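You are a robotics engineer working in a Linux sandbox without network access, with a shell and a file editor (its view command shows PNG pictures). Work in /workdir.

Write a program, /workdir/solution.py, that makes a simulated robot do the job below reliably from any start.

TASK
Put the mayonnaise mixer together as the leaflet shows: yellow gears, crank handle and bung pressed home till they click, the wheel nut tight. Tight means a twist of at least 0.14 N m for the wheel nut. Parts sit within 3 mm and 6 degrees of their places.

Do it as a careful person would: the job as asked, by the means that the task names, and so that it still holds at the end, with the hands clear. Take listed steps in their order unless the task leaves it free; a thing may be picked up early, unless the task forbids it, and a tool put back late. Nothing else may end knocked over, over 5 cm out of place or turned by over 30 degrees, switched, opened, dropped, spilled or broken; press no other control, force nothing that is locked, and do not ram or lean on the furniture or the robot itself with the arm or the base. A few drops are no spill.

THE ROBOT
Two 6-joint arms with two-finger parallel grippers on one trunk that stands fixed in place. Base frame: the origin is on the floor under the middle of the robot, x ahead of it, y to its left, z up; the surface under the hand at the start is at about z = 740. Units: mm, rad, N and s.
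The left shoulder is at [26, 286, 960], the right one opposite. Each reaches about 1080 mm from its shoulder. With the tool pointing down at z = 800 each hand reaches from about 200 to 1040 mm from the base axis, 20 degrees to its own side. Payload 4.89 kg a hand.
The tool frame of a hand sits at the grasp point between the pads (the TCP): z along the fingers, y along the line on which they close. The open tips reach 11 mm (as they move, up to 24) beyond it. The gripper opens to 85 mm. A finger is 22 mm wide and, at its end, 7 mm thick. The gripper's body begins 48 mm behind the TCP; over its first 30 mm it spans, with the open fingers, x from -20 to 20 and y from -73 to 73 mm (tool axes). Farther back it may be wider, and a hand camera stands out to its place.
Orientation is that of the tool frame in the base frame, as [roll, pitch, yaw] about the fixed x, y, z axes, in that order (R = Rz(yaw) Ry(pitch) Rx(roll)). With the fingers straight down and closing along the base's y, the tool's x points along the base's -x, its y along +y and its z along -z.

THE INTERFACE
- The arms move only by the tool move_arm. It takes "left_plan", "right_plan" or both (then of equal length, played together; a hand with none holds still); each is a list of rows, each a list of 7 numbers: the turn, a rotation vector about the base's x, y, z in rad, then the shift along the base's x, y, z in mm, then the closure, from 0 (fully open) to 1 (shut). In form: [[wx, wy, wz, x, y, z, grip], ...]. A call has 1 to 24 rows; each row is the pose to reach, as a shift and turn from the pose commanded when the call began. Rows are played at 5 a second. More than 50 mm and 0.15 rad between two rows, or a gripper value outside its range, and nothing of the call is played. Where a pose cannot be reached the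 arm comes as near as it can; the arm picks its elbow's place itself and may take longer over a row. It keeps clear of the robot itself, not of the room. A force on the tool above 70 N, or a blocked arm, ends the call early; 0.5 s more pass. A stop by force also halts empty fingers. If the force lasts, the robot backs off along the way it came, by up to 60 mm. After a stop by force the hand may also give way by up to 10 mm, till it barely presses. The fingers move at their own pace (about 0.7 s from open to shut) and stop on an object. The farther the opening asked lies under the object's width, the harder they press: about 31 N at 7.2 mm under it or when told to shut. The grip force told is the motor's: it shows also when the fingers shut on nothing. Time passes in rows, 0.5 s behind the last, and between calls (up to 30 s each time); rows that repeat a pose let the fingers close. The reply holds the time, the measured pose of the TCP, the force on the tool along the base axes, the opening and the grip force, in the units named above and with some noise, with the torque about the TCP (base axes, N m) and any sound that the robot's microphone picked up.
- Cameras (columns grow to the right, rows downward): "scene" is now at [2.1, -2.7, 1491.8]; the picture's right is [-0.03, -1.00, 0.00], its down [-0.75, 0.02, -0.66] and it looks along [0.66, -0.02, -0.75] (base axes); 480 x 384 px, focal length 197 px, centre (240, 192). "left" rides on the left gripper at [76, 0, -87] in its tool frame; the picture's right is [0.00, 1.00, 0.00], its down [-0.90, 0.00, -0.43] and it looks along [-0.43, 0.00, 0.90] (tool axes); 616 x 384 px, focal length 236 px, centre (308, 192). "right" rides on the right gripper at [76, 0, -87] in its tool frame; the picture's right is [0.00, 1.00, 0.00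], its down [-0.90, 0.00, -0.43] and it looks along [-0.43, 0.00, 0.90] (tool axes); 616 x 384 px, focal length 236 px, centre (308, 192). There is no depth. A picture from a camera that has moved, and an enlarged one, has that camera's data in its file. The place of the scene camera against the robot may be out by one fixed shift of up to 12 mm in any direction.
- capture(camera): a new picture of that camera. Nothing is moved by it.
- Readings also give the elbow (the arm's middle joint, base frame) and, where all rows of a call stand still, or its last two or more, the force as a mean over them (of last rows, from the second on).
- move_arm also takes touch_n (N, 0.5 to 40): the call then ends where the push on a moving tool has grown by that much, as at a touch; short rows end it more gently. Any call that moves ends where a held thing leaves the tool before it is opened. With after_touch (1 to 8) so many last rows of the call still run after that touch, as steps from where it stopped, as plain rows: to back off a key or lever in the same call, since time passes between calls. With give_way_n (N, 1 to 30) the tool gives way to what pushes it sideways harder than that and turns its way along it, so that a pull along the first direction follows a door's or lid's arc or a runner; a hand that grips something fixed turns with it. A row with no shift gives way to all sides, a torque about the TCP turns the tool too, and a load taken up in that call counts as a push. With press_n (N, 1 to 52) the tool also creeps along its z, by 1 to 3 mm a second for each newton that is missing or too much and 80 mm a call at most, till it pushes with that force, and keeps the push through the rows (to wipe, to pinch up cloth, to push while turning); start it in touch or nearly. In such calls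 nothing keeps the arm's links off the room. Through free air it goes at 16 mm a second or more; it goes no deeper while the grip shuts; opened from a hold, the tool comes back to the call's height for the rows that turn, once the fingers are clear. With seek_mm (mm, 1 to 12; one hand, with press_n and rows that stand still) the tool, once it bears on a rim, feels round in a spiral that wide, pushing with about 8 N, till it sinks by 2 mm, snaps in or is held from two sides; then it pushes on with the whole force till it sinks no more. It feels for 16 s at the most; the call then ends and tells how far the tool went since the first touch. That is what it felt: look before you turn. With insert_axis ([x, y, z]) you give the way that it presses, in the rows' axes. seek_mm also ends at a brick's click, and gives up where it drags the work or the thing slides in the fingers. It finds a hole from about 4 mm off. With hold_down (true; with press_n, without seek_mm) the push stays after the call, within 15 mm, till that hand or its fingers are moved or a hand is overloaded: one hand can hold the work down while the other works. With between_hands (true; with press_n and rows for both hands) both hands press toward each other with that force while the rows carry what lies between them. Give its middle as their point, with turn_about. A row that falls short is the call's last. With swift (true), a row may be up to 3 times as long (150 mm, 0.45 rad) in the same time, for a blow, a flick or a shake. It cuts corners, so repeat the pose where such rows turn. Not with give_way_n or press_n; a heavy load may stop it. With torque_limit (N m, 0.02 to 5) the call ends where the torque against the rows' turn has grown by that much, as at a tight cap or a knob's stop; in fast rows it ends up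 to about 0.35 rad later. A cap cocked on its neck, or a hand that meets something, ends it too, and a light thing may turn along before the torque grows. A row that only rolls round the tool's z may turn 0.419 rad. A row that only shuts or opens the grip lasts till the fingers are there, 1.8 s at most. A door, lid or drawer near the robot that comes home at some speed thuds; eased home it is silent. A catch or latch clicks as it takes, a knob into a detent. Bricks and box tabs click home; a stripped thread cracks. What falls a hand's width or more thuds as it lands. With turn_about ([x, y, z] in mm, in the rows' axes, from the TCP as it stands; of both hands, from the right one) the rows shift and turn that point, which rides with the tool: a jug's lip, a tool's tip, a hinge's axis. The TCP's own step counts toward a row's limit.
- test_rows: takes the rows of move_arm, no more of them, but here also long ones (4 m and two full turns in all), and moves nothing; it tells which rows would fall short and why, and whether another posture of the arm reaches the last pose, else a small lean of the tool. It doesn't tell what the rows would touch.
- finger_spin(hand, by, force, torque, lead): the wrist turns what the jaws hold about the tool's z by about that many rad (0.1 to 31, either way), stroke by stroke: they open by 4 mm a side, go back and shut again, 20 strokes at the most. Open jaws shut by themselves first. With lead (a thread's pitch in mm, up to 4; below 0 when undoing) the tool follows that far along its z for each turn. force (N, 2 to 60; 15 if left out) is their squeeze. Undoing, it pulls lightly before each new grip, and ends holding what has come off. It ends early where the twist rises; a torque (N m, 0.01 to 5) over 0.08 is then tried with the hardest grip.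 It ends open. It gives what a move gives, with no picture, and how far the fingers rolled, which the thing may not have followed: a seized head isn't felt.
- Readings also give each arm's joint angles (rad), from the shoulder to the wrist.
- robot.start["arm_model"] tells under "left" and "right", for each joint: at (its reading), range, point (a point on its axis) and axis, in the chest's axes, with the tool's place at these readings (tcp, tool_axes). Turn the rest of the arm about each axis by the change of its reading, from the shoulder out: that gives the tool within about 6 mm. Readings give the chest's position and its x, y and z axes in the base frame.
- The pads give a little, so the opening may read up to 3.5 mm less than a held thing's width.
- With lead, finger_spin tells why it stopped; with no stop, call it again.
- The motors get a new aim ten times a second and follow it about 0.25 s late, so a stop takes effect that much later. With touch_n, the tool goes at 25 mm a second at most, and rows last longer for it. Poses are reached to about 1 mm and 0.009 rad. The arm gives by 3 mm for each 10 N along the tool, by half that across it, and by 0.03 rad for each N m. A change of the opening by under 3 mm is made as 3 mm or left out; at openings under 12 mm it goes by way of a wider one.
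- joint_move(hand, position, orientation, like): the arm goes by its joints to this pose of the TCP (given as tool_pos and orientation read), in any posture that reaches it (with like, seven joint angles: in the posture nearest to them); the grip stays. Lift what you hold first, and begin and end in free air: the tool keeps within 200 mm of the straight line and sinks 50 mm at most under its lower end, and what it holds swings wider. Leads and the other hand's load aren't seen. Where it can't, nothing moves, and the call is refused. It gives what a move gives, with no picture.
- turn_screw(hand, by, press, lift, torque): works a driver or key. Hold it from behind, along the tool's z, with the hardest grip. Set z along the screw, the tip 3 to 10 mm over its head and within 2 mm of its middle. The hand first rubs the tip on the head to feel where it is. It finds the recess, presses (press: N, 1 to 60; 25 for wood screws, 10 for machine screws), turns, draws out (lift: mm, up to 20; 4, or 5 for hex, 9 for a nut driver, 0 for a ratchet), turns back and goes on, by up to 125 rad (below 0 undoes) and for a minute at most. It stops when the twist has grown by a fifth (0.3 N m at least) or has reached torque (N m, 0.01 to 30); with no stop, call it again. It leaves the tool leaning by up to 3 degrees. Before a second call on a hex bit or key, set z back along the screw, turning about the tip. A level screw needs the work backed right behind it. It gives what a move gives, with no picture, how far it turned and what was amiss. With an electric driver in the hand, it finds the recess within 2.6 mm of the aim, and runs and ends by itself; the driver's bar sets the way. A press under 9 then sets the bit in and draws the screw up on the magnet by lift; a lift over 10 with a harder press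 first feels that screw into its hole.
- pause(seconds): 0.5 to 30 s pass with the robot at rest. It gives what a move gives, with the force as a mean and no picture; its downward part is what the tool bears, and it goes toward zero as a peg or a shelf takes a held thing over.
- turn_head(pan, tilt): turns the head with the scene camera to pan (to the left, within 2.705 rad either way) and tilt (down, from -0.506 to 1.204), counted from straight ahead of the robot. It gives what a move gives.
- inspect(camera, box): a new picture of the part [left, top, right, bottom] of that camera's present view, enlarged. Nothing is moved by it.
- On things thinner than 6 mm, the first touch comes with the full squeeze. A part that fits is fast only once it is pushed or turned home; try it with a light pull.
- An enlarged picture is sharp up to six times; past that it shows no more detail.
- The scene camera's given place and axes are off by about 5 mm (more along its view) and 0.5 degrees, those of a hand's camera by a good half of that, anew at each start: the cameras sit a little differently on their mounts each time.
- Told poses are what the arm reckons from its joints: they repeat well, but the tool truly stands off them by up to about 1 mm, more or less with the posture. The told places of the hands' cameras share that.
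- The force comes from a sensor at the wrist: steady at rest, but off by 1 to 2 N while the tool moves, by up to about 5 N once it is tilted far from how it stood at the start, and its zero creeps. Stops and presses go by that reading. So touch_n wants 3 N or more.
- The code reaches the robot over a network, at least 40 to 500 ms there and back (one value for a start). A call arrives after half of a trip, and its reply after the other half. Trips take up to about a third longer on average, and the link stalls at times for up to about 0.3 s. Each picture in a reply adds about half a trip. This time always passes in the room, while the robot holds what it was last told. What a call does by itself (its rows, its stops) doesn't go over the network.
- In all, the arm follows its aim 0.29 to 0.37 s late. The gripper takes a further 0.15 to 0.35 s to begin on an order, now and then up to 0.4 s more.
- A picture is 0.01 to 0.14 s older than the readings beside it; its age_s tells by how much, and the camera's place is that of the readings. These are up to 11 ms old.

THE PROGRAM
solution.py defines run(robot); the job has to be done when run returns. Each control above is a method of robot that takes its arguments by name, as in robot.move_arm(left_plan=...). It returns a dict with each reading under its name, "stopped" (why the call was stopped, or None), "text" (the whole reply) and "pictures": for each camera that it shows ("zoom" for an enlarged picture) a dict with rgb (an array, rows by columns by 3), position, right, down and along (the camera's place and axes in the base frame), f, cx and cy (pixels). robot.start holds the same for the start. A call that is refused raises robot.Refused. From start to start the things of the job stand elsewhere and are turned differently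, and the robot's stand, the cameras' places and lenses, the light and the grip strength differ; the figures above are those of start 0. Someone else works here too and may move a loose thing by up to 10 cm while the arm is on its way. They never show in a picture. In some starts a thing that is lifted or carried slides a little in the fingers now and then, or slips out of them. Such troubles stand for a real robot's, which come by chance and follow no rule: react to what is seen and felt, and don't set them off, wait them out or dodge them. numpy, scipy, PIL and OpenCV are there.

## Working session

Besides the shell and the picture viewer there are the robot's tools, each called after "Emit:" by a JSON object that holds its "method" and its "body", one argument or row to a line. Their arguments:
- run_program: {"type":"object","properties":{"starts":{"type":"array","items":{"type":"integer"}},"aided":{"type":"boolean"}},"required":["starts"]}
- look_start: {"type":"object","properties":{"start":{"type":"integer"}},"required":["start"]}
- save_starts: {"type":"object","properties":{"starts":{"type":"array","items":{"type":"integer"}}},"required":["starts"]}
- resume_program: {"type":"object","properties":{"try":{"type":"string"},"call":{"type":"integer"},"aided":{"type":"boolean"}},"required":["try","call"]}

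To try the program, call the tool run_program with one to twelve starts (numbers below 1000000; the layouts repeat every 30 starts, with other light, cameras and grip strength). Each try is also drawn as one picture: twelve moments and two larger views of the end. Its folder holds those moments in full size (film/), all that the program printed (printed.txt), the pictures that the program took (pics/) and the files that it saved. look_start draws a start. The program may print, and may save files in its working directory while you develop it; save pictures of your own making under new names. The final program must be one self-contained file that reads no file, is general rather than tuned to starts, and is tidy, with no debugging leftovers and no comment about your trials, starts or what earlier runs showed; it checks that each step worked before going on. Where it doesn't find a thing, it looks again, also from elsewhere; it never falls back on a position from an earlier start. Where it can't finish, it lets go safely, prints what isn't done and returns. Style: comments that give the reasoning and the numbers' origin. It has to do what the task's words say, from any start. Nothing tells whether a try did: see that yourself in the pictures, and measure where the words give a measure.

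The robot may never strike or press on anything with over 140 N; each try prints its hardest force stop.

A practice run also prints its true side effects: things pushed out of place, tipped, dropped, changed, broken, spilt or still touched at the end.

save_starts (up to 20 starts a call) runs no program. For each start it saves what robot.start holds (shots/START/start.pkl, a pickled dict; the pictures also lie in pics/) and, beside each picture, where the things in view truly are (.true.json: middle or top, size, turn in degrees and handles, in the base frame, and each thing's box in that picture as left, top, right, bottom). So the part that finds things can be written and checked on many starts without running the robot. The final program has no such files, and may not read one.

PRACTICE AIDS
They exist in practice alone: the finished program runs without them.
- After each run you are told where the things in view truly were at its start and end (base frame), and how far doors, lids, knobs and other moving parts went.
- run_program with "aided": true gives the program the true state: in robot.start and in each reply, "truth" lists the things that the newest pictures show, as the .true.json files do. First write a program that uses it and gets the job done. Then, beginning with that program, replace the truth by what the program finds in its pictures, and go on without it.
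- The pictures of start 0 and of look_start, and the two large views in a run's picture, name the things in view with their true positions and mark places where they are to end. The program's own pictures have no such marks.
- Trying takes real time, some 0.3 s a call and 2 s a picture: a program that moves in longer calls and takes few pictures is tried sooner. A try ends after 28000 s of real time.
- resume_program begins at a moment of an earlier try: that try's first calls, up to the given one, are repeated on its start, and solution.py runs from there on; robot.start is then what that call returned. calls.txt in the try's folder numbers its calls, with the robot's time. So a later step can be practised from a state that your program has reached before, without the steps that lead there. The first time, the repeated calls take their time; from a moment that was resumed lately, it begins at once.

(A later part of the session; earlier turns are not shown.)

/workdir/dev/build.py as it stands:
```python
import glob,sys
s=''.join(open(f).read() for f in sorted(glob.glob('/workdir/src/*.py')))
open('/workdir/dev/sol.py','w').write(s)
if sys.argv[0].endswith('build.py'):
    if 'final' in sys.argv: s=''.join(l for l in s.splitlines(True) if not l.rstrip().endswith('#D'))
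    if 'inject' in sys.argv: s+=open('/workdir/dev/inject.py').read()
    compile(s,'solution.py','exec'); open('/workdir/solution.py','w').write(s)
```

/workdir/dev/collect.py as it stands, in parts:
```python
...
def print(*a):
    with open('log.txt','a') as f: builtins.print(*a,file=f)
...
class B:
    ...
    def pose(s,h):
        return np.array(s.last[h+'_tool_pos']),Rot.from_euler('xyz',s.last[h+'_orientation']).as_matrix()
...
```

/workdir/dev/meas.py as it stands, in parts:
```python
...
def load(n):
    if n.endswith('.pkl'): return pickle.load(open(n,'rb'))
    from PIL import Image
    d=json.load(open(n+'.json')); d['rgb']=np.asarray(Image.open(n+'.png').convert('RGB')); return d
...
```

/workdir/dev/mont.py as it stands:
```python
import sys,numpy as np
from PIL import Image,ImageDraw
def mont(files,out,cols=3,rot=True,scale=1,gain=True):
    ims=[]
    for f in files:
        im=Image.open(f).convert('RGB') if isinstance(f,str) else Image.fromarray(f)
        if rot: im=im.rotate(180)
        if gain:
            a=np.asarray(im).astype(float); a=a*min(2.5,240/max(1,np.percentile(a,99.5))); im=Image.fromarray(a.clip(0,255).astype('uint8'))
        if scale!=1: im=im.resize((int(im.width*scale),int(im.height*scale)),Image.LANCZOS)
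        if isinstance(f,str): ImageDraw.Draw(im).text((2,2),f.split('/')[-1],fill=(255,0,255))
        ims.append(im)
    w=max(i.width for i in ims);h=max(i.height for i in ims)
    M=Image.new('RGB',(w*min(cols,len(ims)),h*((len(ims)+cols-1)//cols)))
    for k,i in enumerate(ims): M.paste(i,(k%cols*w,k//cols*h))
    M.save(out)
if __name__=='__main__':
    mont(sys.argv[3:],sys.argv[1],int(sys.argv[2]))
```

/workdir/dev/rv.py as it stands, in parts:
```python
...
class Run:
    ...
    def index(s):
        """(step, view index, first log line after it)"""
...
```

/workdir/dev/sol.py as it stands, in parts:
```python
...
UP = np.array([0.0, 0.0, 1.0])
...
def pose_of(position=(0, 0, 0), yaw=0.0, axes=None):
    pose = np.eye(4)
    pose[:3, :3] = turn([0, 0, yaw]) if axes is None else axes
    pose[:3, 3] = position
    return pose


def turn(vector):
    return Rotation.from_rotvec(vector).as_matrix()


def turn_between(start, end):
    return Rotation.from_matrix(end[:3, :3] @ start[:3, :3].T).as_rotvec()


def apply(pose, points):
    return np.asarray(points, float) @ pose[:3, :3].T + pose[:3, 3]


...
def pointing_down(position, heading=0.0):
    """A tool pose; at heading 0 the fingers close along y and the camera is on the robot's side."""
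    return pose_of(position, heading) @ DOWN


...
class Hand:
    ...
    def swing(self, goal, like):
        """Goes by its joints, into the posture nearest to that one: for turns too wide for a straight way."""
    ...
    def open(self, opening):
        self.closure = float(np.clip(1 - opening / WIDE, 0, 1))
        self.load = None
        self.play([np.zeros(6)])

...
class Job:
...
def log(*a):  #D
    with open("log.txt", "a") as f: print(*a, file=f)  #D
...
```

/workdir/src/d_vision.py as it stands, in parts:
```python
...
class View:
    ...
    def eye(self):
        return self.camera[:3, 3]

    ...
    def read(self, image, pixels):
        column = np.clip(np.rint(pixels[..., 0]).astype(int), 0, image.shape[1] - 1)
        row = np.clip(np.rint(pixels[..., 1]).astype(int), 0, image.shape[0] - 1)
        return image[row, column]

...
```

Emit:
{"method": "run_program", "body": {
  "starts": [126,127,128,129,130,131],
  "aided": true
}}

```text
start 126: the program ran to its end; ended at 397 s after 142 calls; force stops 0; side effects: none; picture: runs/019_start126/film.png
truly, at the start (base frame, mm): mixer jar middle [689.0, 69.0, 786.0], turned 56.0 degrees; mixer beater middle [556.0, 405.0, 795.0], turned -92.0 degrees; mixer beater middle [552.0, 305.0, 795.0], turned -92.0 degrees; mixer lid middle [714.0, 339.0, 768.0], turned -92.0 degrees; crank wheel middle [649.0, -223.0, 755.0], turned -90.0 degrees; oil dripper middle [759.0, -213.0, 775.0], turned -90.0 degrees; dripper needle middle [760.0, -283.0, 784.0], turned -90.0 degrees; small gear middle [544.0, -224.0, 755.0], turned -90.0 degrees; small gear middle [545.0, -324.0, 755.0], turned -90.0 degrees; wheel nut middle [650.0, -303.0, 751.0], turned -90.0 degrees; crank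 handle middle [650.0, -363.0, 760.0], turned -90.0 degrees; lid bung middle [760.0, -353.0, 758.0], turned -90.0 degrees; whisk tray middle [654.0, 341.0, 751.0], turned -92.0 degrees; gear tray middle [655.0, -283.0, 753.0], turned -90.0 degrees; mixer leaflet middle [941.0, 58.0, 873.0], turned -92.0 degrees
truly, at the end (base frame, mm): mixer jar middle [689.0, 69.0, 786.0], turned 56.0 degrees; mixer beater middle [556.0, 405.0, 795.0], turned -92.0 degrees; mixer beater middle [648.0, 306.0, 760.0], turned -63.0 degrees; mixer lid middle [714.0, 339.0, 768.0], turned -92.0 degrees; crank wheel middle [649.0, -223.0, 755.0], turned -90.0 degrees; oil dripper middle [759.0, -213.0, 775.0], turned -90.0 degrees; dripper needle middle [760.0, -283.0, 784.0], turned -90.0 degrees; small gear middle [544.0, -224.0, 755.0], turned -90.0 degrees; small gear middle [545.0, -324.0, 755.0], turned -90.0 degrees; wheel nut middle [650.0, -303.0, 751.0], turned -90.0 degrees; crank handle middle [650.0, -363.0, 760.0], turned -90.0 degrees; lid bung middle [760.0, -353.0, 758.0], turned -90.0 degrees; whisk tray middle [654.0, 341.0, 751.0], turned -92.0 degrees; gear tray middle [655.0, -283.0, 753.0], turned -90.0 degrees
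Stopped: the fallen beater could not be gripped. Not done: first beater, second beater, lid, first gear, second gear, crank wheel, wheel nut, crank handle, bung, dripper, needle.

start 127: the program ran to its end; ended at 814 s after 367 calls; force stops 0; side effects: none; picture: runs/019_start127/film.png
truly, at the start (base frame, mm): mixer jar middle [567.0, 58.0, 786.0], turned 155.0 degrees; mixer beater middle [486.0, 381.0, 795.0], turned -80.0 degrees; mixer beater middle [502.0, 283.0, 795.0], turned -80.0 degrees; mixer lid middle [653.0, 349.0, 768.0], turned -80.0 degrees; crank wheel middle [603.0, -222.0, 755.0], turned -92.0 degrees; oil dripper middle [713.0, -216.0, 775.0], turned -92.0 degrees; dripper needle middle [711.0, -286.0, 784.0], turned -92.0 degrees; small gear middle [498.0, -218.0, 755.0], turned -92.0 degrees; small gear middle [494.0, -318.0, 755.0], turned -92.0 degrees; wheel nut middle [600.0, -302.0, 751.0], turned -92.0 degrees; crank handle middle [598.0, -362.0, 760.0], turned -92.0 degrees; lid bung middle [708.0, -356.0, 758.0], turned -92.0 degrees; gear tray middle [606.0, -282.0, 753.0], turned -92.0 degrees; whisk tray middle [594.0, 339.0, 751.0], turned -80.0 degrees; mixer leaflet middle [893.0, -15.0, 873.0], turned -89.0 degrees
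truly, at the end (base frame, mm): mixer jar middle [567.0, 58.0, 786.0], turned 155.0 degrees; mixer beater middle [559.0, 62.0, 807.0], turned -116.0 degrees; mixer beater middle [598.0, 44.0, 807.0], turned -114.0 degrees; mixer lid middle [567.0, 58.0, 850.0], turned 156.0 degrees; crank wheel middle [513.0, 82.0, 853.0], turned 156.0 degrees; oil dripper middle [713.0, -216.0, 775.0], turned -92.0 degrees; dripper needle middle [711.0, -286.0, 784.0], turned -92.0 degrees; small gear middle [559.0, 62.0, 854.0], turned -114.0 degrees; small gear middle [598.0, 44.0, 854.0], turned -102.0 degrees; wheel nut middle [513.0, 83.0, 871.0], turned -91.0 degrees; crank handle middle [656.0, -311.0, 752.0], turned -51.0 degrees; lid bung middle [708.0, -356.0, 758.0], turned -92.0 degrees; whisk tray middle [594.0, 339.0, 751.0], turned -80.0 degrees; gear tray middle [606.0, -282.0, 753.0], turned -92.0 degrees
Stopped: it found no way there; nothing moved. Not done: crank handle, bung, dripper, needle.

start 128: the program ran to its end; ended at 312 s after 126 calls; force stops 0; side effects: none; picture: runs/019_start128/film.png
truly, at the start (base frame, mm): mixer jar middle [643.0, 109.0, 786.0], turned -42.0 degrees; mixer beater middle [542.0, 496.0, 795.0], turned -92.0 degrees; mixer beater middle [538.0, 396.0, 795.0], turned -92.0 degrees; mixer lid middle [700.0, 430.0, 768.0], turned -92.0 degrees; crank wheel middle [593.0, -122.0, 755.0], turned -92.0 degrees; oil dripper middle [703.0, -116.0, 775.0], turned -92.0 degrees; dripper needle middle [701.0, -186.0, 784.0], turned -92.0 degrees; small gear middle [488.0, -118.0, 755.0], turned -92.0 degrees; small gear middle [484.0, -218.0, 755.0], turned -92.0 degrees; wheel nut middle [590.0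, -202.0, 751.0], turned -92.0 degrees; crank handle middle [588.0, -262.0, 760.0], turned -92.0 degrees; lid bung middle [698.0, -256.0, 758.0], turned -92.0 degrees; gear tray middle [596.0, -182.0, 753.0], turned -92.0 degrees; mixer leaflet middle [888.0, 52.0, 873.0], turned -88.0 degrees; whisk tray middle [640.0, 432.0, 751.0], turned -92.0 degrees
truly, at the end (base frame, mm): mixer jar middle [643.0, 109.0, 786.0], turned -42.0 degrees; mixer beater middle [542.0, 496.0, 795.0], turned -92.0 degrees; mixer beater middle [624.0, 339.0, 757.0], turned -116.0 degrees; mixer lid middle [700.0, 430.0, 768.0], turned -92.0 degrees; crank wheel middle [593.0, -122.0, 755.0], turned -92.0 degrees; oil dripper middle [703.0, -116.0, 775.0], turned -92.0 degrees; dripper needle middle [701.0, -186.0, 784.0], turned -92.0 degrees; small gear middle [488.0, -118.0, 755.0], turned -92.0 degrees; small gear middle [484.0, -218.0, 755.0], turned -92.0 degrees; wheel nut middle [590.0, -202.0, 751.0], turned -92.0 degrees; crank handle middle [588.0, -262.0, 760.0], turned -92.0 degrees; lid bung middle [698.0, -256.0, 758.0], turned -92.0 degrees; whisk tray middle [640.0, 432.0, 751.0], turned -92.0 degrees; gear tray middle [596.0, -182.0, 753.0], turned -92.0 degrees
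Stopped: it found no way there; nothing moved. Not done: first beater, second beater, lid, first gear, second gear, crank wheel, wheel nut, crank handle, bung, dripper, needle.

start 129: the program ran to its end; ended at 249 s after 101 calls; force stops 0; side effects: none; picture: runs/019_start129/film.png
truly, at the start (base frame, mm): mixer jar middle [585.0, 46.0, 786.0], turned 72.0 degrees; mixer beater middle [559.0, 477.0, 795.0], turned -85.0 degrees; mixer beater middle [567.0, 377.0, 795.0], turned -85.0 degrees; mixer lid middle [723.0, 430.0, 768.0], turned -85.0 degrees; crank wheel middle [623.0, -232.0, 755.0], turned -93.0 degrees; oil dripper middle [733.0, -228.0, 775.0], turned -93.0 degrees; dripper needle middle [729.0, -298.0, 784.0], turned -93.0 degrees; small gear middle [518.0, -226.0, 755.0], turned -93.0 degrees; small gear middle [512.0, -325.0, 755.0], turned -93.0 degrees; wheel nut middle [618.0, -312.0, 751.0], turned -93.0 degrees; crank handle middle [614.0, -372.0, 760.0], turned -93.0 degrees; lid bung middle [725.0, -368.0, 758.0], turned -93.0 degrees; mixer leaflet middle [877.0, 64.0, 873.0], turned -89.0 degrees; whisk tray middle [664.0, 425.0, 751.0], turned -85.0 degrees; gear tray middle [624.0, -292.0, 753.0], turned -93.0 degrees
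truly, at the end (base frame, mm): mixer jar middle [585.0, 46.0, 786.0], turned 72.0 degrees; mixer beater middle [616.0, 387.0, 757.0], turned -171.0 degrees; mixer beater middle [568.0, 373.0, 795.0], turned -91.0 degrees; mixer lid middle [723.0, 430.0, 768.0], turned -85.0 degrees; crank wheel middle [623.0, -232.0, 755.0], turned -93.0 degrees; oil dripper middle [733.0, -228.0, 775.0], turned -93.0 degrees; dripper needle middle [729.0, -298.0, 784.0], turned -93.0 degrees; small gear middle [518.0, -226.0, 755.0], turned -93.0 degrees; small gear middle [512.0, -325.0, 755.0], turned -93.0 degrees; wheel nut middle [618.0, -312.0, 751.0], turned -93.0 degrees; crank handle middle [614.0, -372.0, 760.0], turned -93.0 degrees; lid bung middle [725.0, -368.0, 758.0], turned -93.0 degrees; whisk tray middle [664.0, 425.0, 751.0], turned -85.0 degrees; gear tray middle [624.0, -292.0, 753.0], turned -93.0 degrees
Stopped: it found no way there; nothing moved. Not done: first beater, second beater, lid, first gear, second gear, crank wheel, wheel nut, crank handle, bung, dripper, needle.

start 130: the program ran to its end; ended at 228 s after 101 calls; force stops 0; side effects: none; picture: runs/019_start130/film.png
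truly, at the start (base frame, mm): mixer jar middle [615.0, -2.0, 786.0], turned -118.0 degrees; mixer beater middle [488.0, 434.0, 795.0], turned -84.0 degrees; mixer beater middle [498.0, 334.0, 795.0], turned -84.0 degrees; mixer lid middle [653.0, 390.0, 768.0], turned -84.0 degrees; crank wheel middle [605.0, -184.0, 755.0], turned -90.0 degrees; oil dripper middle [715.0, -173.0, 775.0], turned -89.0 degrees; dripper needle middle [716.0, -243.0, 784.0], turned -90.0 degrees; small gear middle [500.0, -185.0, 755.0], turned -90.0 degrees; small gear middle [501.0, -285.0, 755.0], turned -90.0 degrees; wheel nut middle [606.0, -264.0, 751.0], turned -90.0 degrees; crank handle middle [607.0, -324.0, 760.0], turned -90.0 degrees; lid bung middle [717.0, -313.0, 758.0], turned -90.0 degrees; gear tray middle [611.0, -244.0, 753.0], turned -90.0 degrees; whisk tray middle [593.0, 384.0, 751.0], turned -84.0 degrees; mixer leaflet middle [899.0, 74.0, 873.0], turned -89.0 degrees
truly, at the end (base frame, mm): mixer jar middle [615.0, -2.0, 786.0], turned -118.0 degrees; mixer beater middle [518.0, 462.0, 758.0], turned 14.0 degrees; mixer beater middle [498.0, 334.0, 795.0], turned -84.0 degrees; mixer lid middle [653.0, 390.0, 768.0], turned -84.0 degrees; crank wheel middle [605.0, -184.0, 755.0], turned -90.0 degrees; oil dripper middle [715.0, -173.0, 775.0], turned -89.0 degrees; dripper needle middle [716.0, -243.0, 784.0], turned -90.0 degrees; small gear middle [500.0, -185.0, 755.0], turned -90.0 degrees; small gear middle [501.0, -285.0, 755.0], turned -90.0 degrees; wheel nut middle [606.0, -264.0, 751.0], turned -90.0 degrees; crank handle middle [607.0, -324.0, 760.0], turned -90.0 degrees; lid bung middle [717.0, -313.0, 758.0], turned -90.0 degrees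; whisk tray middle [593.0, 384.0, 751.0], turned -84.0 degrees; gear tray middle [611.0, -244.0, 753.0], turned -90.0 degrees
Stopped: it found no way there; nothing moved. Not done: first beater, second beater, lid, first gear, second gear, crank wheel, wheel nut, crank handle, bung, dripper, needle.

start 131: the program ran to its end; ended at 318 s after 130 calls; force stops 0; side effects: none; picture: runs/019_start131/film.png
truly, at the start (base frame, mm): mixer jar middle [695.0, 38.0, 786.0], turned -157.0 degrees; mixer beater middle [594.0, 399.0, 795.0], turned -94.0 degrees; mixer beater middle [588.0, 299.0, 795.0], turned -94.0 degrees; mixer lid middle [750.0, 329.0, 768.0], turned -94.0 degrees; crank wheel middle [721.0, -329.0, 755.0], turned -92.0 degrees; oil dripper middle [832.0, -323.0, 775.0], turned -92.0 degrees; dripper needle middle [829.0, -393.0, 784.0], turned -92.0 degrees; small gear middle [616.0, -325.0, 755.0], turned -92.0 degrees; small gear middle [613.0, -425.0, 755.0], turned -92.0 degrees; wheel nut middle [719.0, -409.0, 751.0], turned -92.0 degrees; crank handle middle [717.0, -469.0, 760.0], turned -92.0 degrees; lid bung middle [827.0, -463.0, 758.0], turned -92.0 degrees; gear tray middle [724.0, -389.0, 753.0], turned -92.0 degrees; whisk tray middle [690.0, 333.0, 751.0], turned -94.0 degrees
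truly, at the end (base frame, mm): mixer jar middle [695.0, 38.0, 786.0], turned -157.0 degrees; mixer beater middle [726.0, 51.0, 807.0], turned -67.0 degrees; mixer beater middle [600.0, 353.0, 757.0], turned -120.0 degrees; mixer lid middle [750.0, 329.0, 768.0], turned -94.0 degrees; crank wheel middle [721.0, -329.0, 755.0], turned -92.0 degrees; oil dripper middle [832.0, -323.0, 775.0], turned -92.0 degrees; dripper needle middle [829.0, -393.0, 784.0], turned -92.0 degrees; small gear middle [616.0, -325.0, 755.0], turned -92.0 degrees; small gear middle [613.0, -425.0, 755.0], turned -92.0 degrees; wheel nut middle [719.0, -409.0, 751.0], turned -92.0 degrees; crank handle middle [717.0, -469.0, 760.0], turned -92.0 degrees; lid bung middle [827.0, -463.0, 758.0], turned -92.0 degrees; whisk tray middle [690.0, 333.0, 751.0], turned -94.0 degrees; gear tray middle [724.0, -389.0, 753.0], turned -92.0 degrees
Stopped: it found no way there; nothing moved. Not done: second beater, lid, first gear, second gear, crank wheel, wheel nut, crank handle, bung, dripper, needle.
```

```bash
cd /workdir && for r in runs/019_*; do echo == $r; sed -n '/INJECT/,$p' $r/log.txt | grep -E 'INJECT|measure|foot|BUMP|swing|calib|!|finds' | cut -c1-260 | head -16; done
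```

```text
== runs/019_start126
  INJECT drop first beater [532.35 288.99 863.3 ]
  finds beater [(0.56, array([532., 456.])), (0.54, array([627., 453.])), (0.52, array([652., 451.]))]
  measure beater [(0.35, 84), (0.32, 95), (0.37, 100), (0.3, 91)] [494.33 411.37 755.59] [583.19 454.37 756.83]
  foot 0.0 [491.2 371.8 782.2] 1.49
  finds beater [(0.75, array([683., 313.])), (0.5, array([593., 219.])), (0.49, array([674., 330.]))]
  measure beater [(0.56, 97), (0.58, 97), (0.51, 84)] [633.17 300.52 758.18] [634.18 298.11 756.83]
  BUMPED 19.319732300010628
  finds beater [(0.68, array([683., 316.])), (0.51, array([596., 221.])), (0.51, array([706., 460.]))]
  measure beater [(0.57, 97), (0.47, 76)] [633.17 300.63 757.65] [634.04 298.82 756.83]
  BUMPED 19.6836913947908
  finds beater [(0.7, array([682., 316.])), (0.53, array([709., 460.])), (0.52, array([594., 221.]))]
  measure beater [(0.58, 98), (0.31, 93), (0.51, 77)] [632.84 300.39 757.59] [633.68 299.13 756.83]
  BUMPED 19.38124360442623
== runs/019_start127
  INJECT drop first gear [ 558.65 -316.82  914.3 ]
    ! right  ['heard: snap'] [599.1  45.  874.5] 19.5 t 336.5
    ! right  ['heard: snap'] [559.5  62.9 875.4] 20.0 t 382.6
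  finds wheel nut [(0.59, array([ 601., -301.])), (0.48, array([ 731., -283.])), (0.39, array([ 589., -389.]))]
    ! right the twist at the wrist rose to the torque asked for [] [512.5  83.1 892.6] 35.2 t 703.3
  INJECT drop crank handle [ 641.85 -320.64  854.88]
    ! right  ['heard: thud'] [ 627.1 -342.5  883.4] 85.1 t 734.7
  finds crank handle [(0.6, array([ 647., -320.])), (0.57, array([ 703., -286.])), (0.46, array([ 700., -353.]))]
  finds crank handle [(0.94, array([ 643., -322.])), (0.58, array([ 478., -164.])), (0.41, array([ 735., -166.]))]
  finds crank handle [(0.59, array([ 648., -318.])), (0.58, array([ 702., -286.])), (0.36, array([ 455., -175.]))]
  measure crank handle [(0.77, 90), (0.25, 8), (0.28, 166), (0.42, 86)] [ 655.93 -311.68  752.95] [ 655.73 -311.59  752.46]
  foot 15.7 [ 644.5 -320.7  772.5] 0.69
  swing right [ 519.9 -399.9 1119.9] [-0.  0. -1.] [-1. -0.  0.] [-0.25 -0.12  0.    1.74  1.62  1.57 -0.25] [12.0, -400.2, 1382.2] 792.9
== runs/019_start128
  INJECT drop first beater [521.96 319.71 878.43]
    ! left  ['heard: thud'] [566.1 375.7 936. ] 85.3 t 104.9
  finds beater [(0.53, array([594., 333.])), (0.5, array([467., 450.])), (0.48, array([642., 321.]))]
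  measure beater [(0.38, 87), (0.26, 105), (0.36, 87), (0.33, 90)] [649.29 317.58 754.97] [644.34 321.3  756.83]
  BUMPED 12.862389391471083
  finds beater [(0.89, array([576., 363.])), (0.75, array([653., 325.])), (0.69, array([785., 128.]))]
  measure beater [(0.7, 90), (0.58, 91), (0.37, 89), (0.33, 91), (0.36, 86), (0.0, 90), (0.31, 89), (0.4, 87)] [622.14 339.   757.33] [622.27 340.11 756.83]
  foot 8.0 [585.5 356.6 777.5] -0.45
calib right [-1.33 -1.75 -4.8 ] [3.17 4.89 0.44] [0.62 0.47] 0.28
  swing left [ 520.8  400.  1120.1] [-0.01  0.   -1.  ] [-1. -0.  0.] [-0.25 -0.12  0.    1.74  1.61  1.57 -0.25] [15.0, 401.0, 1381.8] 292.2
== runs/019_start129
  INJECT drop first beater [549.63 399.21 862.38]
    ! left  ['heard: thud'] [576.7 446.4 936.1] 85.2 t 108.3
  finds beater [(0.7, array([607., 438.])), (0.53, array([620., 352.])), (0.5, array([652., 547.]))]
  measure beater [(0.44, 91), (0.38, 95), (0.0, 90), (0.0, 90), (0.42, 91), (0.0, 90), (0.31, 75)] [615.03 386.89 757.67] [614.72 386.83 756.83]
  foot 8.0 [609.4 426.8 778.4] -1.43
calib right [-0.93  4.38  1.81] [ 0.23 -1.19 -0.49] [0.38 0.79] 0.25
  swing left [ 520.1  400.6 1119.9] [-0.  0. -1.] [-1.  0.  0.] [-0.25 -0.12  0.    1.74  1.62  1.57 -0.25] [13.9, 401.1, 1382.0] 226.3
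== runs/019_start130
  INJECT drop first beater [510.54 371.93 855.74]
    ! left  ['heard: thud'] [516.2 413.7 936.4] 84.8 t 98.1
  finds beater [(0.76, array([530., 413.])), (0.56, array([509., 497.])), (0.5, array([750., 289.]))]
  measure beater [(0.55, 90), (0.34, 93), (0.31, 105), (0.33, 70), (0.23, 78)] [517.8  462.39 758.58] [517.79 463.28 756.83]
  foot 8.0 [527.3 422.8 778.6] -1.33
calib right [-1.83  1.19  1.16] [ 0.74 -1.3   0.19] [ 1.12 -1.35] 0.29
  swing left [ 520.   399.6 1119.8] [ 0. -0. -1.] [-1.    0.01 -0.  ] [-0.25 -0.12  0.    1.74  1.62  1.57 -0.26] [12.2, 399.9, 1382.1] 207.2
== runs/019_start131
  INJECT drop second beater [640.22 279.28 849.61]
    ! left  ['heard: thud'] [621.6 304.1 936.4] 85.3 t 169.6
  finds beater [(0.94, array([645., 328.])), (0.83, array([569., 371.])), (0.57, array([818., 447.]))]
  measure beater [(0.66, 90), (0.55, 90), (0.36, 76), (0.22, 82), (0.35, 107)] [599.25 353.52 758.04] [600.   353.52 756.83]
  foot 8.0 [634.1 333.2 777.8] -0.52
calib right [-1.92 -4.46 -0.8 ] [-0.14  0.95  2.19] [ 1.14 -1.87] 0.23
  swing left [ 519.7  400.2 1119.6] [-0. -0. -1.] [-1.  0. -0.] [-0.25 -0.12  0.    1.74  1.62  1.57 -0.26] [12.0, 400.0, 1381.9] 293.8
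```

```bash
cd /workdir && grep -h -B1 -A2 joint_move runs/019_start127/calls.txt | cut -c1-400 | head; cat > dev/arm.py <<'E'
import pickle,numpy as np,sys
sys.path.insert(0,'/workdir/dev')
from vt import *
st=pickle.load(open('/workdir/shots/0/start.pkl','rb'))
AM=st['arm_model']
if __name__=='__main__':
    print(AM['right'])
E
python dev/arm.py
```

```text
356 791.6 s move_arm
357 792.9 s joint_move
358 795.1 s move_arm
359 800.8 s move_arm
{'at': [-0.09564, 0.2323, 0.0, 1.43187, 1.6633, 1.57219, -0.09669], 'range': [[-2.96706, 2.96706], [-1.65806, 1.95477], [0.0, 0.0], [0.03491, 2.86234], [-1.15192, 4.76475], [-2.96706, 2.96706], [-3.05433, 3.05433]], 'point': [[60.0, -420.0, 0.0], [73.2, -282.6, 0.0], [73.2, -282.6, 0.0], [158.1, -422.4, 413.6], [546.6, -459.7, 377.0], [558.7, -333.2, 377.0], [658.2, -342.9, 276.9]], 'axis': [[0.0, 0.0, 1.0], [0.0955, 0.9954, 0.0], [0.0, 0.0, 0.0], [0.0955, 0.9954, 0.0], [-0.0955, -0.9954, 0.0], [-0.9954, 0.0955, 0.0009], [-0.001, -0.0012, -1.0]], 'slides': [False, False, False, False, False, False, False], 'tcp': [658.0, -343.1, 134.9], 'tool_axes': [[-1.0, -0.001, 0.001], [-0.001, 1.0, -0.0012], [-0.001, -0.0012, -1.0]]}
```

```bash
cd /workdir && cat >> dev/arm.py <<'E'
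def fk(side,q,pts=False):
    m=AM[side]; T=np.eye(4); P=[]
    for k in range(7):
        a=np.array(m['axis'][k]); p=np.array(m['point'][k]); P.append(apply(T,p)+[0,0,960])
        R=turn(a*(q[k]-m['at'][k])); T=T@pose_of(p-R@p,axes=R)
    tool=T@pose_of(m['tcp'],axes=Rotation.from_matrix(np.array(m['tool_axes']).T).as_matrix()); tool[2,3]+=960
    return (tool,P) if pts else tool
def iks(side,goal,n=60):
    r=np.array(AM[side]['range']); r[2]=[-1e-6,1e-6]; out=[]; rng=np.random.default_rng(0)
    for _ in range(n):
        f=lambda q:np.concatenate([(fk(side,q)[:3,3]-goal[:3,3])/100,turn_between(goal,fk(side,q))])
        s=least_squares(f,rng.uniform(r[:,0],r[:,1]),bounds=(r[:,0],r[:,1]),max_nfev=60)
        if s.cost<1e-6 and all(np.abs(s.x-o).max()>.05 for o in out): out.append(s.x)
    return out
E
cat > dev/t_arm.py <<'E'
from arm import *
park=np.array([-.25,-.12,0,1.74,1.62,1.57,-.25])
for inward in (0,45,80):
  for pitch in (90,180):
    for cam in (0,np.pi):
        a=np.radians(inward); d=np.array([np.cos(a),np.sin(a),0])
        goal=pose_of([440,0,1060],axes=turn(np.cross(d,UP)*np.radians(pitch))@pointing_down([0,0,0],a+cam)[:3,:3])
        print(inward,pitch,'z',goal[:3,2],'cam',goal[:3,0])
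        for q in sorted(iks('right',goal,30),key=lambda q:np.linalg.norm(q-park))[:2]:
            line=[fk('right',park+(q-park)*s)[:3,3] for s in np.linspace(0,1,21)]
            A,B=line[0],line[-1]; dev=max(np.linalg.norm(p-(A+np.clip((p-A)@(B-A)/((B-A)@(B-A)),0,1)*(B-A))) for p in line)
            P=fk('right',q,True)[1]
            print('    ',q,'dev %.0f low %.0f'%(dev,min(p[2] for p in line)),'w1',P[4].round(),'w2',P[6].round())
E
cd dev && python t_arm.py
```

```text
0 90 z [ 1.  0. -0.] cam [-0.  0. -1.]
0 90 z [ 1.  0. -0.] cam [ 0. -0.  1.]
0 180 z [0. 0. 1.] cam [ 1.  0. -0.]
0 180 z [0. 0. 1.] cam [-1. -0.  0.]
45 90 z [ 0.71  0.71 -0.  ] cam [ 0. -0. -1.]
45 90 z [ 0.71  0.71 -0.  ] cam [0. 0. 1.]
45 180 z [0. 0. 1.] cam [ 0.71  0.71 -0.  ]
45 180 z [0. 0. 1.] cam [-0.71 -0.71  0.  ]
80 90 z [0.17 0.98 0.  ] cam [ 0.  0. -1.]
80 90 z [0.17 0.98 0.  ] cam [-0. -0.  1.]
80 180 z [-0. -0.  1.] cam [0.17 0.98 0.  ]
     [ 0.6   1.2   0.    1.24 -0.71  1.57  0.8 ] dev 130 low 1033 w1 [594. -49. 818.] w2 [440.  -0. 918.]
80 180 z [-0. -0.  1.] cam [-0.17 -0.98 -0.  ]
```

```bash
cd /workdir && python - <<'E'
s=open('dev/arm.py').read()
i=s.index('def iks')
s=s[:i]+'''def iks(side,goal,n=60):
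    r=np.array(AM[side]['range']); out=[]; rng=np.random.default_rng(0)
    full=lambda q:np.insert(q,2,0)
    for _ in range(n):
        def f(q):
            T=fk(side,full(q)); return np.concatenate([(T[:3,3]-goal[:3,3])/200,turn_between(goal,T)])
        s=least_squares(f,rng.uniform(-3,3,6),method='lm',max_nfev=300)
        q=full(s.x); q=(q-r[:,0])%(2*np.pi)+r[:,0]; q[2]=0
        if s.cost<1e-6 and (q<=r[:,1]).all() and all(np.abs(q-o).max()>.05 for o in out): out.append(q)
    return out
'''
open('dev/arm.py','w').write(s)
E
cd dev && python t_arm.py
```

```text
0 90 z [ 1.  0. -0.] cam [-0.  0. -1.]
     [ 0.95  0.61  0.    2.06  4.24  2.52 -0.  ] dev 189 low 1060 w1 [301. -74. 960.] w2 [ 298.    0. 1060.]
0 90 z [ 1.  0. -0.] cam [ 0. -0.  1.]
     [ 0.95  0.22  0.    1.93  0.58 -2.52 -0.  ] dev 242 low 1060 w1 [ 301.  -74. 1160.] w2 [ 298.   -0. 1060.]
0 180 z [0. 0. 1.] cam [ 1.  0. -0.]
     [ 0.6   1.2   0.    1.24 -0.71  1.57 -0.6 ] dev 130 low 1033 w1 [594. -49. 818.] w2 [440.   0. 918.]
     [ 0.6   0.98  0.    1.91  2.89 -1.57  2.55] dev 148 low 1060 w1 [ 428. -161.  818.] w2 [440.  -0. 918.]
0 180 z [0. 0. 1.] cam [-1. -0.  0.]
     [ 0.6   0.98  0.    1.91  2.89 -1.57 -0.6 ] dev 148 low 1060 w1 [ 429. -161.  818.] w2 [440.  -0. 918.]
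     [ 0.6   1.2   0.    1.24 -0.71  1.57  2.55] dev 130 low 1033 w1 [594. -49. 818.] w2 [440.  -0. 918.]
45 90 z [ 0.71  0.71 -0.  ] cam [ 0. -0. -1.]
     [ 0.45  0.47  0.    2.4   4.45  1.23 -0.  ] dev 188 low 1033 w1 [ 324. -286.  960.] w2 [ 340. -100. 1060.]
45 90 z [ 0.71  0.71 -0.  ] cam [0. 0. 1.]
     [ 0.45 -0.06  0.    2.24  0.61 -1.23 -0.  ] dev 121 low 1060 w1 [ 324. -286. 1160.] w2 [ 340. -100. 1060.]
45 180 z [0. 0. 1.] cam [ 0.71  0.71 -0.  ]
     [ 0.6   0.98  0.    1.91  2.89 -1.57 -2.95] dev 148 low 1060 w1 [ 429. -161.  818.] w2 [440.  -0. 918.]
45 180 z [0. 0. 1.] cam [-0.71 -0.71  0.  ]
     [ 0.6   0.98  0.    1.91  2.89 -1.57  0.19] dev 148 low 1060 w1 [ 429. -161.  818.] w2 [440.   0. 918.]
     [ 0.6   1.2   0.    1.24 -0.71  1.57 -2.95] dev 130 low 1033 w1 [594. -49. 818.] w2 [440.   0. 918.]
80 90 z [0.17 0.98 0.  ] cam [ 0.  0. -1.]
     [ 0.14  0.54  0.    2.23  4.34  0.31 -0.  ] dev 210 low 1060 w1 [ 415. -364.  960.] w2 [ 415. -140. 1060.]
80 90 z [0.17 0.98 0.  ] cam [-0. -0.  1.]
     [ 0.14  0.09  0.    2.09  0.61 -0.31  0.  ] dev 54 low 1060 w1 [ 415. -364. 1160.] w2 [ 415. -140. 1060.]
80 180 z [-0. -0.  1.] cam [0.17 0.98 0.  ]
     [ 0.6   1.2   0.    1.24 -0.71  1.57  0.8 ] dev 130 low 1033 w1 [594. -49. 818.] w2 [440.  -0. 918.]
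     [ 0.6   0.98  0.    1.91  2.89 -1.57 -2.34] dev 148 low 1060 w1 [ 429. -161.  818.] w2 [440.  -0. 918.]
80 180 z [-0. -0.  1.] cam [-0.17 -0.98 -0.  ]
     [ 0.6   1.2   0.    1.24 -0.71  1.57 -2.34] dev 130 low 1033 w1 [594. -49. 818.] w2 [440.  -0. 918.]
     [ 0.6   0.98  0.    1.91  2.89 -1.57  0.8 ] dev 148 low 1060 w1 [ 429. -161.  818.] w2 [440.   0. 918.]
```

```bash
cd /workdir && cp dev/inject.py dev/inject_drops.py && cat > dev/inject.py <<'E'


def assemble(self):
    left, right = self.left, self.right
    self.park(right); self.park(left)
    parked, posture = right.pose, right.joints
    for P in ([440, 0, 1060], [520, -120, 1100]):
      for inward in (45, 80):
        for pitch in (90, 180):
            for cam in (0, np.pi):
                a = np.radians(inward); d = np.array([np.cos(a), np.sin(a), 0])
                goal = pose_of(P, axes=turn(np.cross(d, UP) * np.radians(pitch)) @ pointing_down([0, 0, 0], a + cam)[:3, :3])
                log("TRY", P, inward, pitch, round(cam))
                tw = turn_between(right.pose, goal); sh = goal[:3, 3] - right.pose[:3, 3]
                try:
                    r = right.robot.test_rows(right_plan=[[*map(float, tw * k / 24), *map(float, sh * k / 24), 1.0] for k in range(1, 25)])
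                    log("   test:", r["text"][:330].replace("\n", " / "))
                except right.robot.Refused as e: log("   test refused", e)
                try:
                    right.swing(goal, posture)
                    right.swing(parked, posture)
                except (right.robot.Refused, Trouble) as e:
                    log("   refused", e)
Job.assemble = assemble
E
python dev/build.py inject
```

```text
(no output)
```

Emit:
{"method": "run_program", "body": {
  "starts": [120],
  "aided": true
}}

```text
start 120: the program ran to its end; ended at 59 s after 40 calls; force stops 0; side effects: none; picture: runs/020_start120/film.png
truly, at the start (base frame, mm): mixer jar middle [685.0, -4.0, 786.0], turned 97.0 degrees; mixer beater middle [554.0, 364.0, 795.0], turned -85.0 degrees; mixer beater middle [563.0, 265.0, 795.0], turned -85.0 degrees; mixer lid middle [718.0, 319.0, 768.0], turned -85.0 degrees; crank wheel middle [636.0, -280.0, 755.0], turned -82.0 degrees; oil dripper middle [743.0, -255.0, 775.0], turned -82.0 degrees; dripper needle middle [753.0, -324.0, 784.0], turned -82.0 degrees; small gear middle [532.0, -295.0, 755.0], turned -82.0 degrees; small gear middle [546.0, -394.0, 755.0], turned -82.0 degrees; wheel nut middle [647.0, -359.0, 751.0], turned -82.0 degrees; crank handle middle [655.0, -419.0, 760.0], turned -82.0 degrees; lid bung middle [763.0, -393.0, 758.0], turned -82.0 degrees; gear tray middle [649.0, -339.0, 753.0], turned -82.0 degrees; whisk tray middle [659.0, 313.0, 751.0], turned -85.0 degrees
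truly, at the end (base frame, mm): mixer jar middle [685.0, -4.0, 786.0], turned 97.0 degrees; mixer beater middle [554.0, 364.0, 795.0], turned -85.0 degrees; mixer beater middle [563.0, 265.0, 795.0], turned -85.0 degrees; mixer lid middle [718.0, 319.0, 768.0], turned -85.0 degrees; crank wheel middle [636.0, -280.0, 755.0], turned -82.0 degrees; oil dripper middle [743.0, -255.0, 775.0], turned -82.0 degrees; dripper needle middle [753.0, -324.0, 784.0], turned -82.0 degrees; small gear middle [532.0, -295.0, 755.0], turned -82.0 degrees; small gear middle [546.0, -394.0, 755.0], turned -82.0 degrees; wheel nut middle [647.0, -359.0, 751.0], turned -82.0 degrees; crank handle middle [655.0, -419.0, 760.0], turned -82.0 degrees; lid bung middle [763.0, -393.0, 758.0], turned -82.0 degrees; gear tray middle [649.0, -339.0, 753.0], turned -82.0 degrees; whisk tray middle [659.0, 313.0, 751.0], turned -85.0 degrees
solution.py:1549: UserWarning: Gimbal lock detected. Setting third angle to zero since it is not possible to uniquely determine all angles.
  job.assemble()
```

```bash
cd /workdir && cut -c1-340 runs/020_start120/log.txt | grep -v '\-399\.\|\-400\. '
```

```text
TRY [440, 0, 1060] 45 90 0
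   test: every row is in reach
   refused it found no way there; nothing moved
TRY [440, 0, 1060] 45 90 3
   test: right hand would fall short: row 24 (row 24: joint 6 at its end (1 is at the shoulder); short by 9.0 mm and 0.087 rad; another posture of the arm reaches the last pose)
  swing right [ 440.5    0.  1060.1] [0.71 0.71 0.  ] [ 0. -0.  1.] [ 0.45 -0.06  0.    2.24  0.61 -1.24  0.  ] [34.0, -425.1, 1384.0] 9.9
TRY [440, 0, 1060] 45 180 0
   test: right hand would fall short: row 14, 15, 16, 17, 18, 19, 20, 21, 22, 23, 24 (row 14: joint 4 at its end (1 is at the shoulder); short by 15.0 mm and 0.122 rad; another posture of the arm reaches the last pose)
   refused it found no way there; nothing moved
TRY [440, 0, 1060] 45 180 3
   test: right hand would fall short: row 8, 9, 10, 11, 12, 13, 14, 15, 16, 17, 18, 19, 20, 21, 22, 23, 24 (row 8: the arm would meet the robot's body; short by 4.0 mm and 0.035 rad; another posture of the arm reaches the last pose)
   refused it found no way there; nothing moved
TRY [440, 0, 1060] 80 90 0
   test: every row is in reach
  swing right [ 440.    -0.5 1060.1] [0.17 0.98 0.02] [-0.    0.02 -1.  ] [ 0.13  0.08  0.    2.12  0.7  -0.31 -3.06] [92.8, -407.9, 1383.9] 20.7
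  swing right [ 520.6 -400.5 1119.4] [-0. -0. -1.] [-1.  0.  0.] [-0.25 -0.12  0.    1.74  1.62  1.57 -0.25] [12.9, -401.0, 1382.0] 25.1
TRY [440, 0, 1060] 80 90 3
   test: every row is in reach
  swing right [ 440.2   -0.5 1059.7] [0.17 0.98 0.  ] [ 0. -0.  1.] [ 0.13  0.09  0.    2.09  0.6  -0.31 -0.  ] [96.1, -407.9, 1382.9] 28.9
  swing right [ 520.1 -400.5 1119.8] [ 0.  0. -1.] [-1. -0. -0.] [-0.26 -0.12  0.    1.74  1.62  1.57 -0.26] [12.1, -400.1, 1382.0] 32.3
TRY [440, 0, 1060] 80 180 0
   test: right hand would fall short: row 14, 15, 16, 17, 18, 19, 20, 21, 22, 23, 24 (row 14: joint 4 at its end (1 is at the shoulder); short by 17.0 mm and 0.14 rad; another posture of the arm reaches the last pose)
   refused it found no way there; nothing moved
TRY [440, 0, 1060] 80 180 3
   test: every row is in reach
   refused it found no way there; nothing moved
TRY [520, -120, 1100] 45 90 0
   test: every row is in reach
   refused it found no way there; nothing moved
TRY [520, -120, 1100] 45 90 3
   test: right hand would fall short: row 24 (row 24: joint 6 at its end (1 is at the shoulder); short by 6.0 mm and 0.07 rad; another posture of the arm reaches the last pose)
  swing right [ 519.9 -120.2 1100. ] [ 0.71  0.71 -0.  ] [ 0. -0.  1.] [-0.02 -0.14  0.    2.2   0.48 -0.77  0.  ] [-1.1, -411.8, 1381.0] 38.9
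  swing right [ 520.5 -400.3 1119.7] [-0.  0. -1.] [-1. -0.  0.] [-0.25 -0.12  0.    1.74  1.62  1.57 -0.26] [13.1, -401.1, 1382.1] 42.7
TRY [520, -120, 1100] 45 180 0
   test: right hand would fall short: row 14, 15, 16, 17, 18, 19, 20, 21, 22, 23, 24 (row 14: joint 4 at its end (1 is at the shoulder); short by 6.0 mm and 0.07 rad; another posture of the arm reaches the last pose)
   refused it found no way there; nothing moved
TRY [520, -120, 1100] 45 180 3
   test: every row is in reach
   refused it found no way there; nothing moved
TRY [520, -120, 1100] 80 90 0
   test: every row is in reach
  swing right [ 520.5 -119.9 1099.8] [ 0.17  0.98 -0.  ] [-0. -0. -1.] [-0.18  0.02  0.    2.26  2.    0.   -1.85] [69.8, -415.2, 1384.8] 47.8
  swing right [ 520.4 -400.3 1119.3] [ 0. -0. -1.] [-1. -0. -0.] [-0.25 -0.12  0.    1.75  1.63  1.57 -0.26] [12.0, -400.2, 1382.0] 50.8
TRY [520, -120, 1100] 80 90 3
   test: every row is in reach
  swing right [ 519.5 -119.4 1099.9] [ 0.18  0.98 -0.  ] [0. 0. 1.] [-0.17  0.01  0.    2.13  1.29 -0.    0.72] [64.0, -414.0, 1385.2] 54.2
TRY [520, -120, 1100] 80 180 0
   test: right hand would fall short: row 14, 15, 16, 17, 18, 19, 20, 21, 22, 23, 24 (row 14: joint 4 at its end (1 is at the shoulder); short by 9.0 mm and 0.105 rad; another posture of the arm reaches the last pose)
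   refused it found no way there; nothing moved
TRY [520, -120, 1100] 80 180 3
   test: right hand would fall short: row 12, 13, 14, 15, 16, 17, 18, 19, 20, 21, 22, 23, 24 (row 12: joint 5 at its end (1 is at the shoulder); short by 7.0 mm and 0.07 rad; another posture of the arm reaches the last pose)
   refused it found no way there; nothing movedgrep: warning: stray \ before -
```

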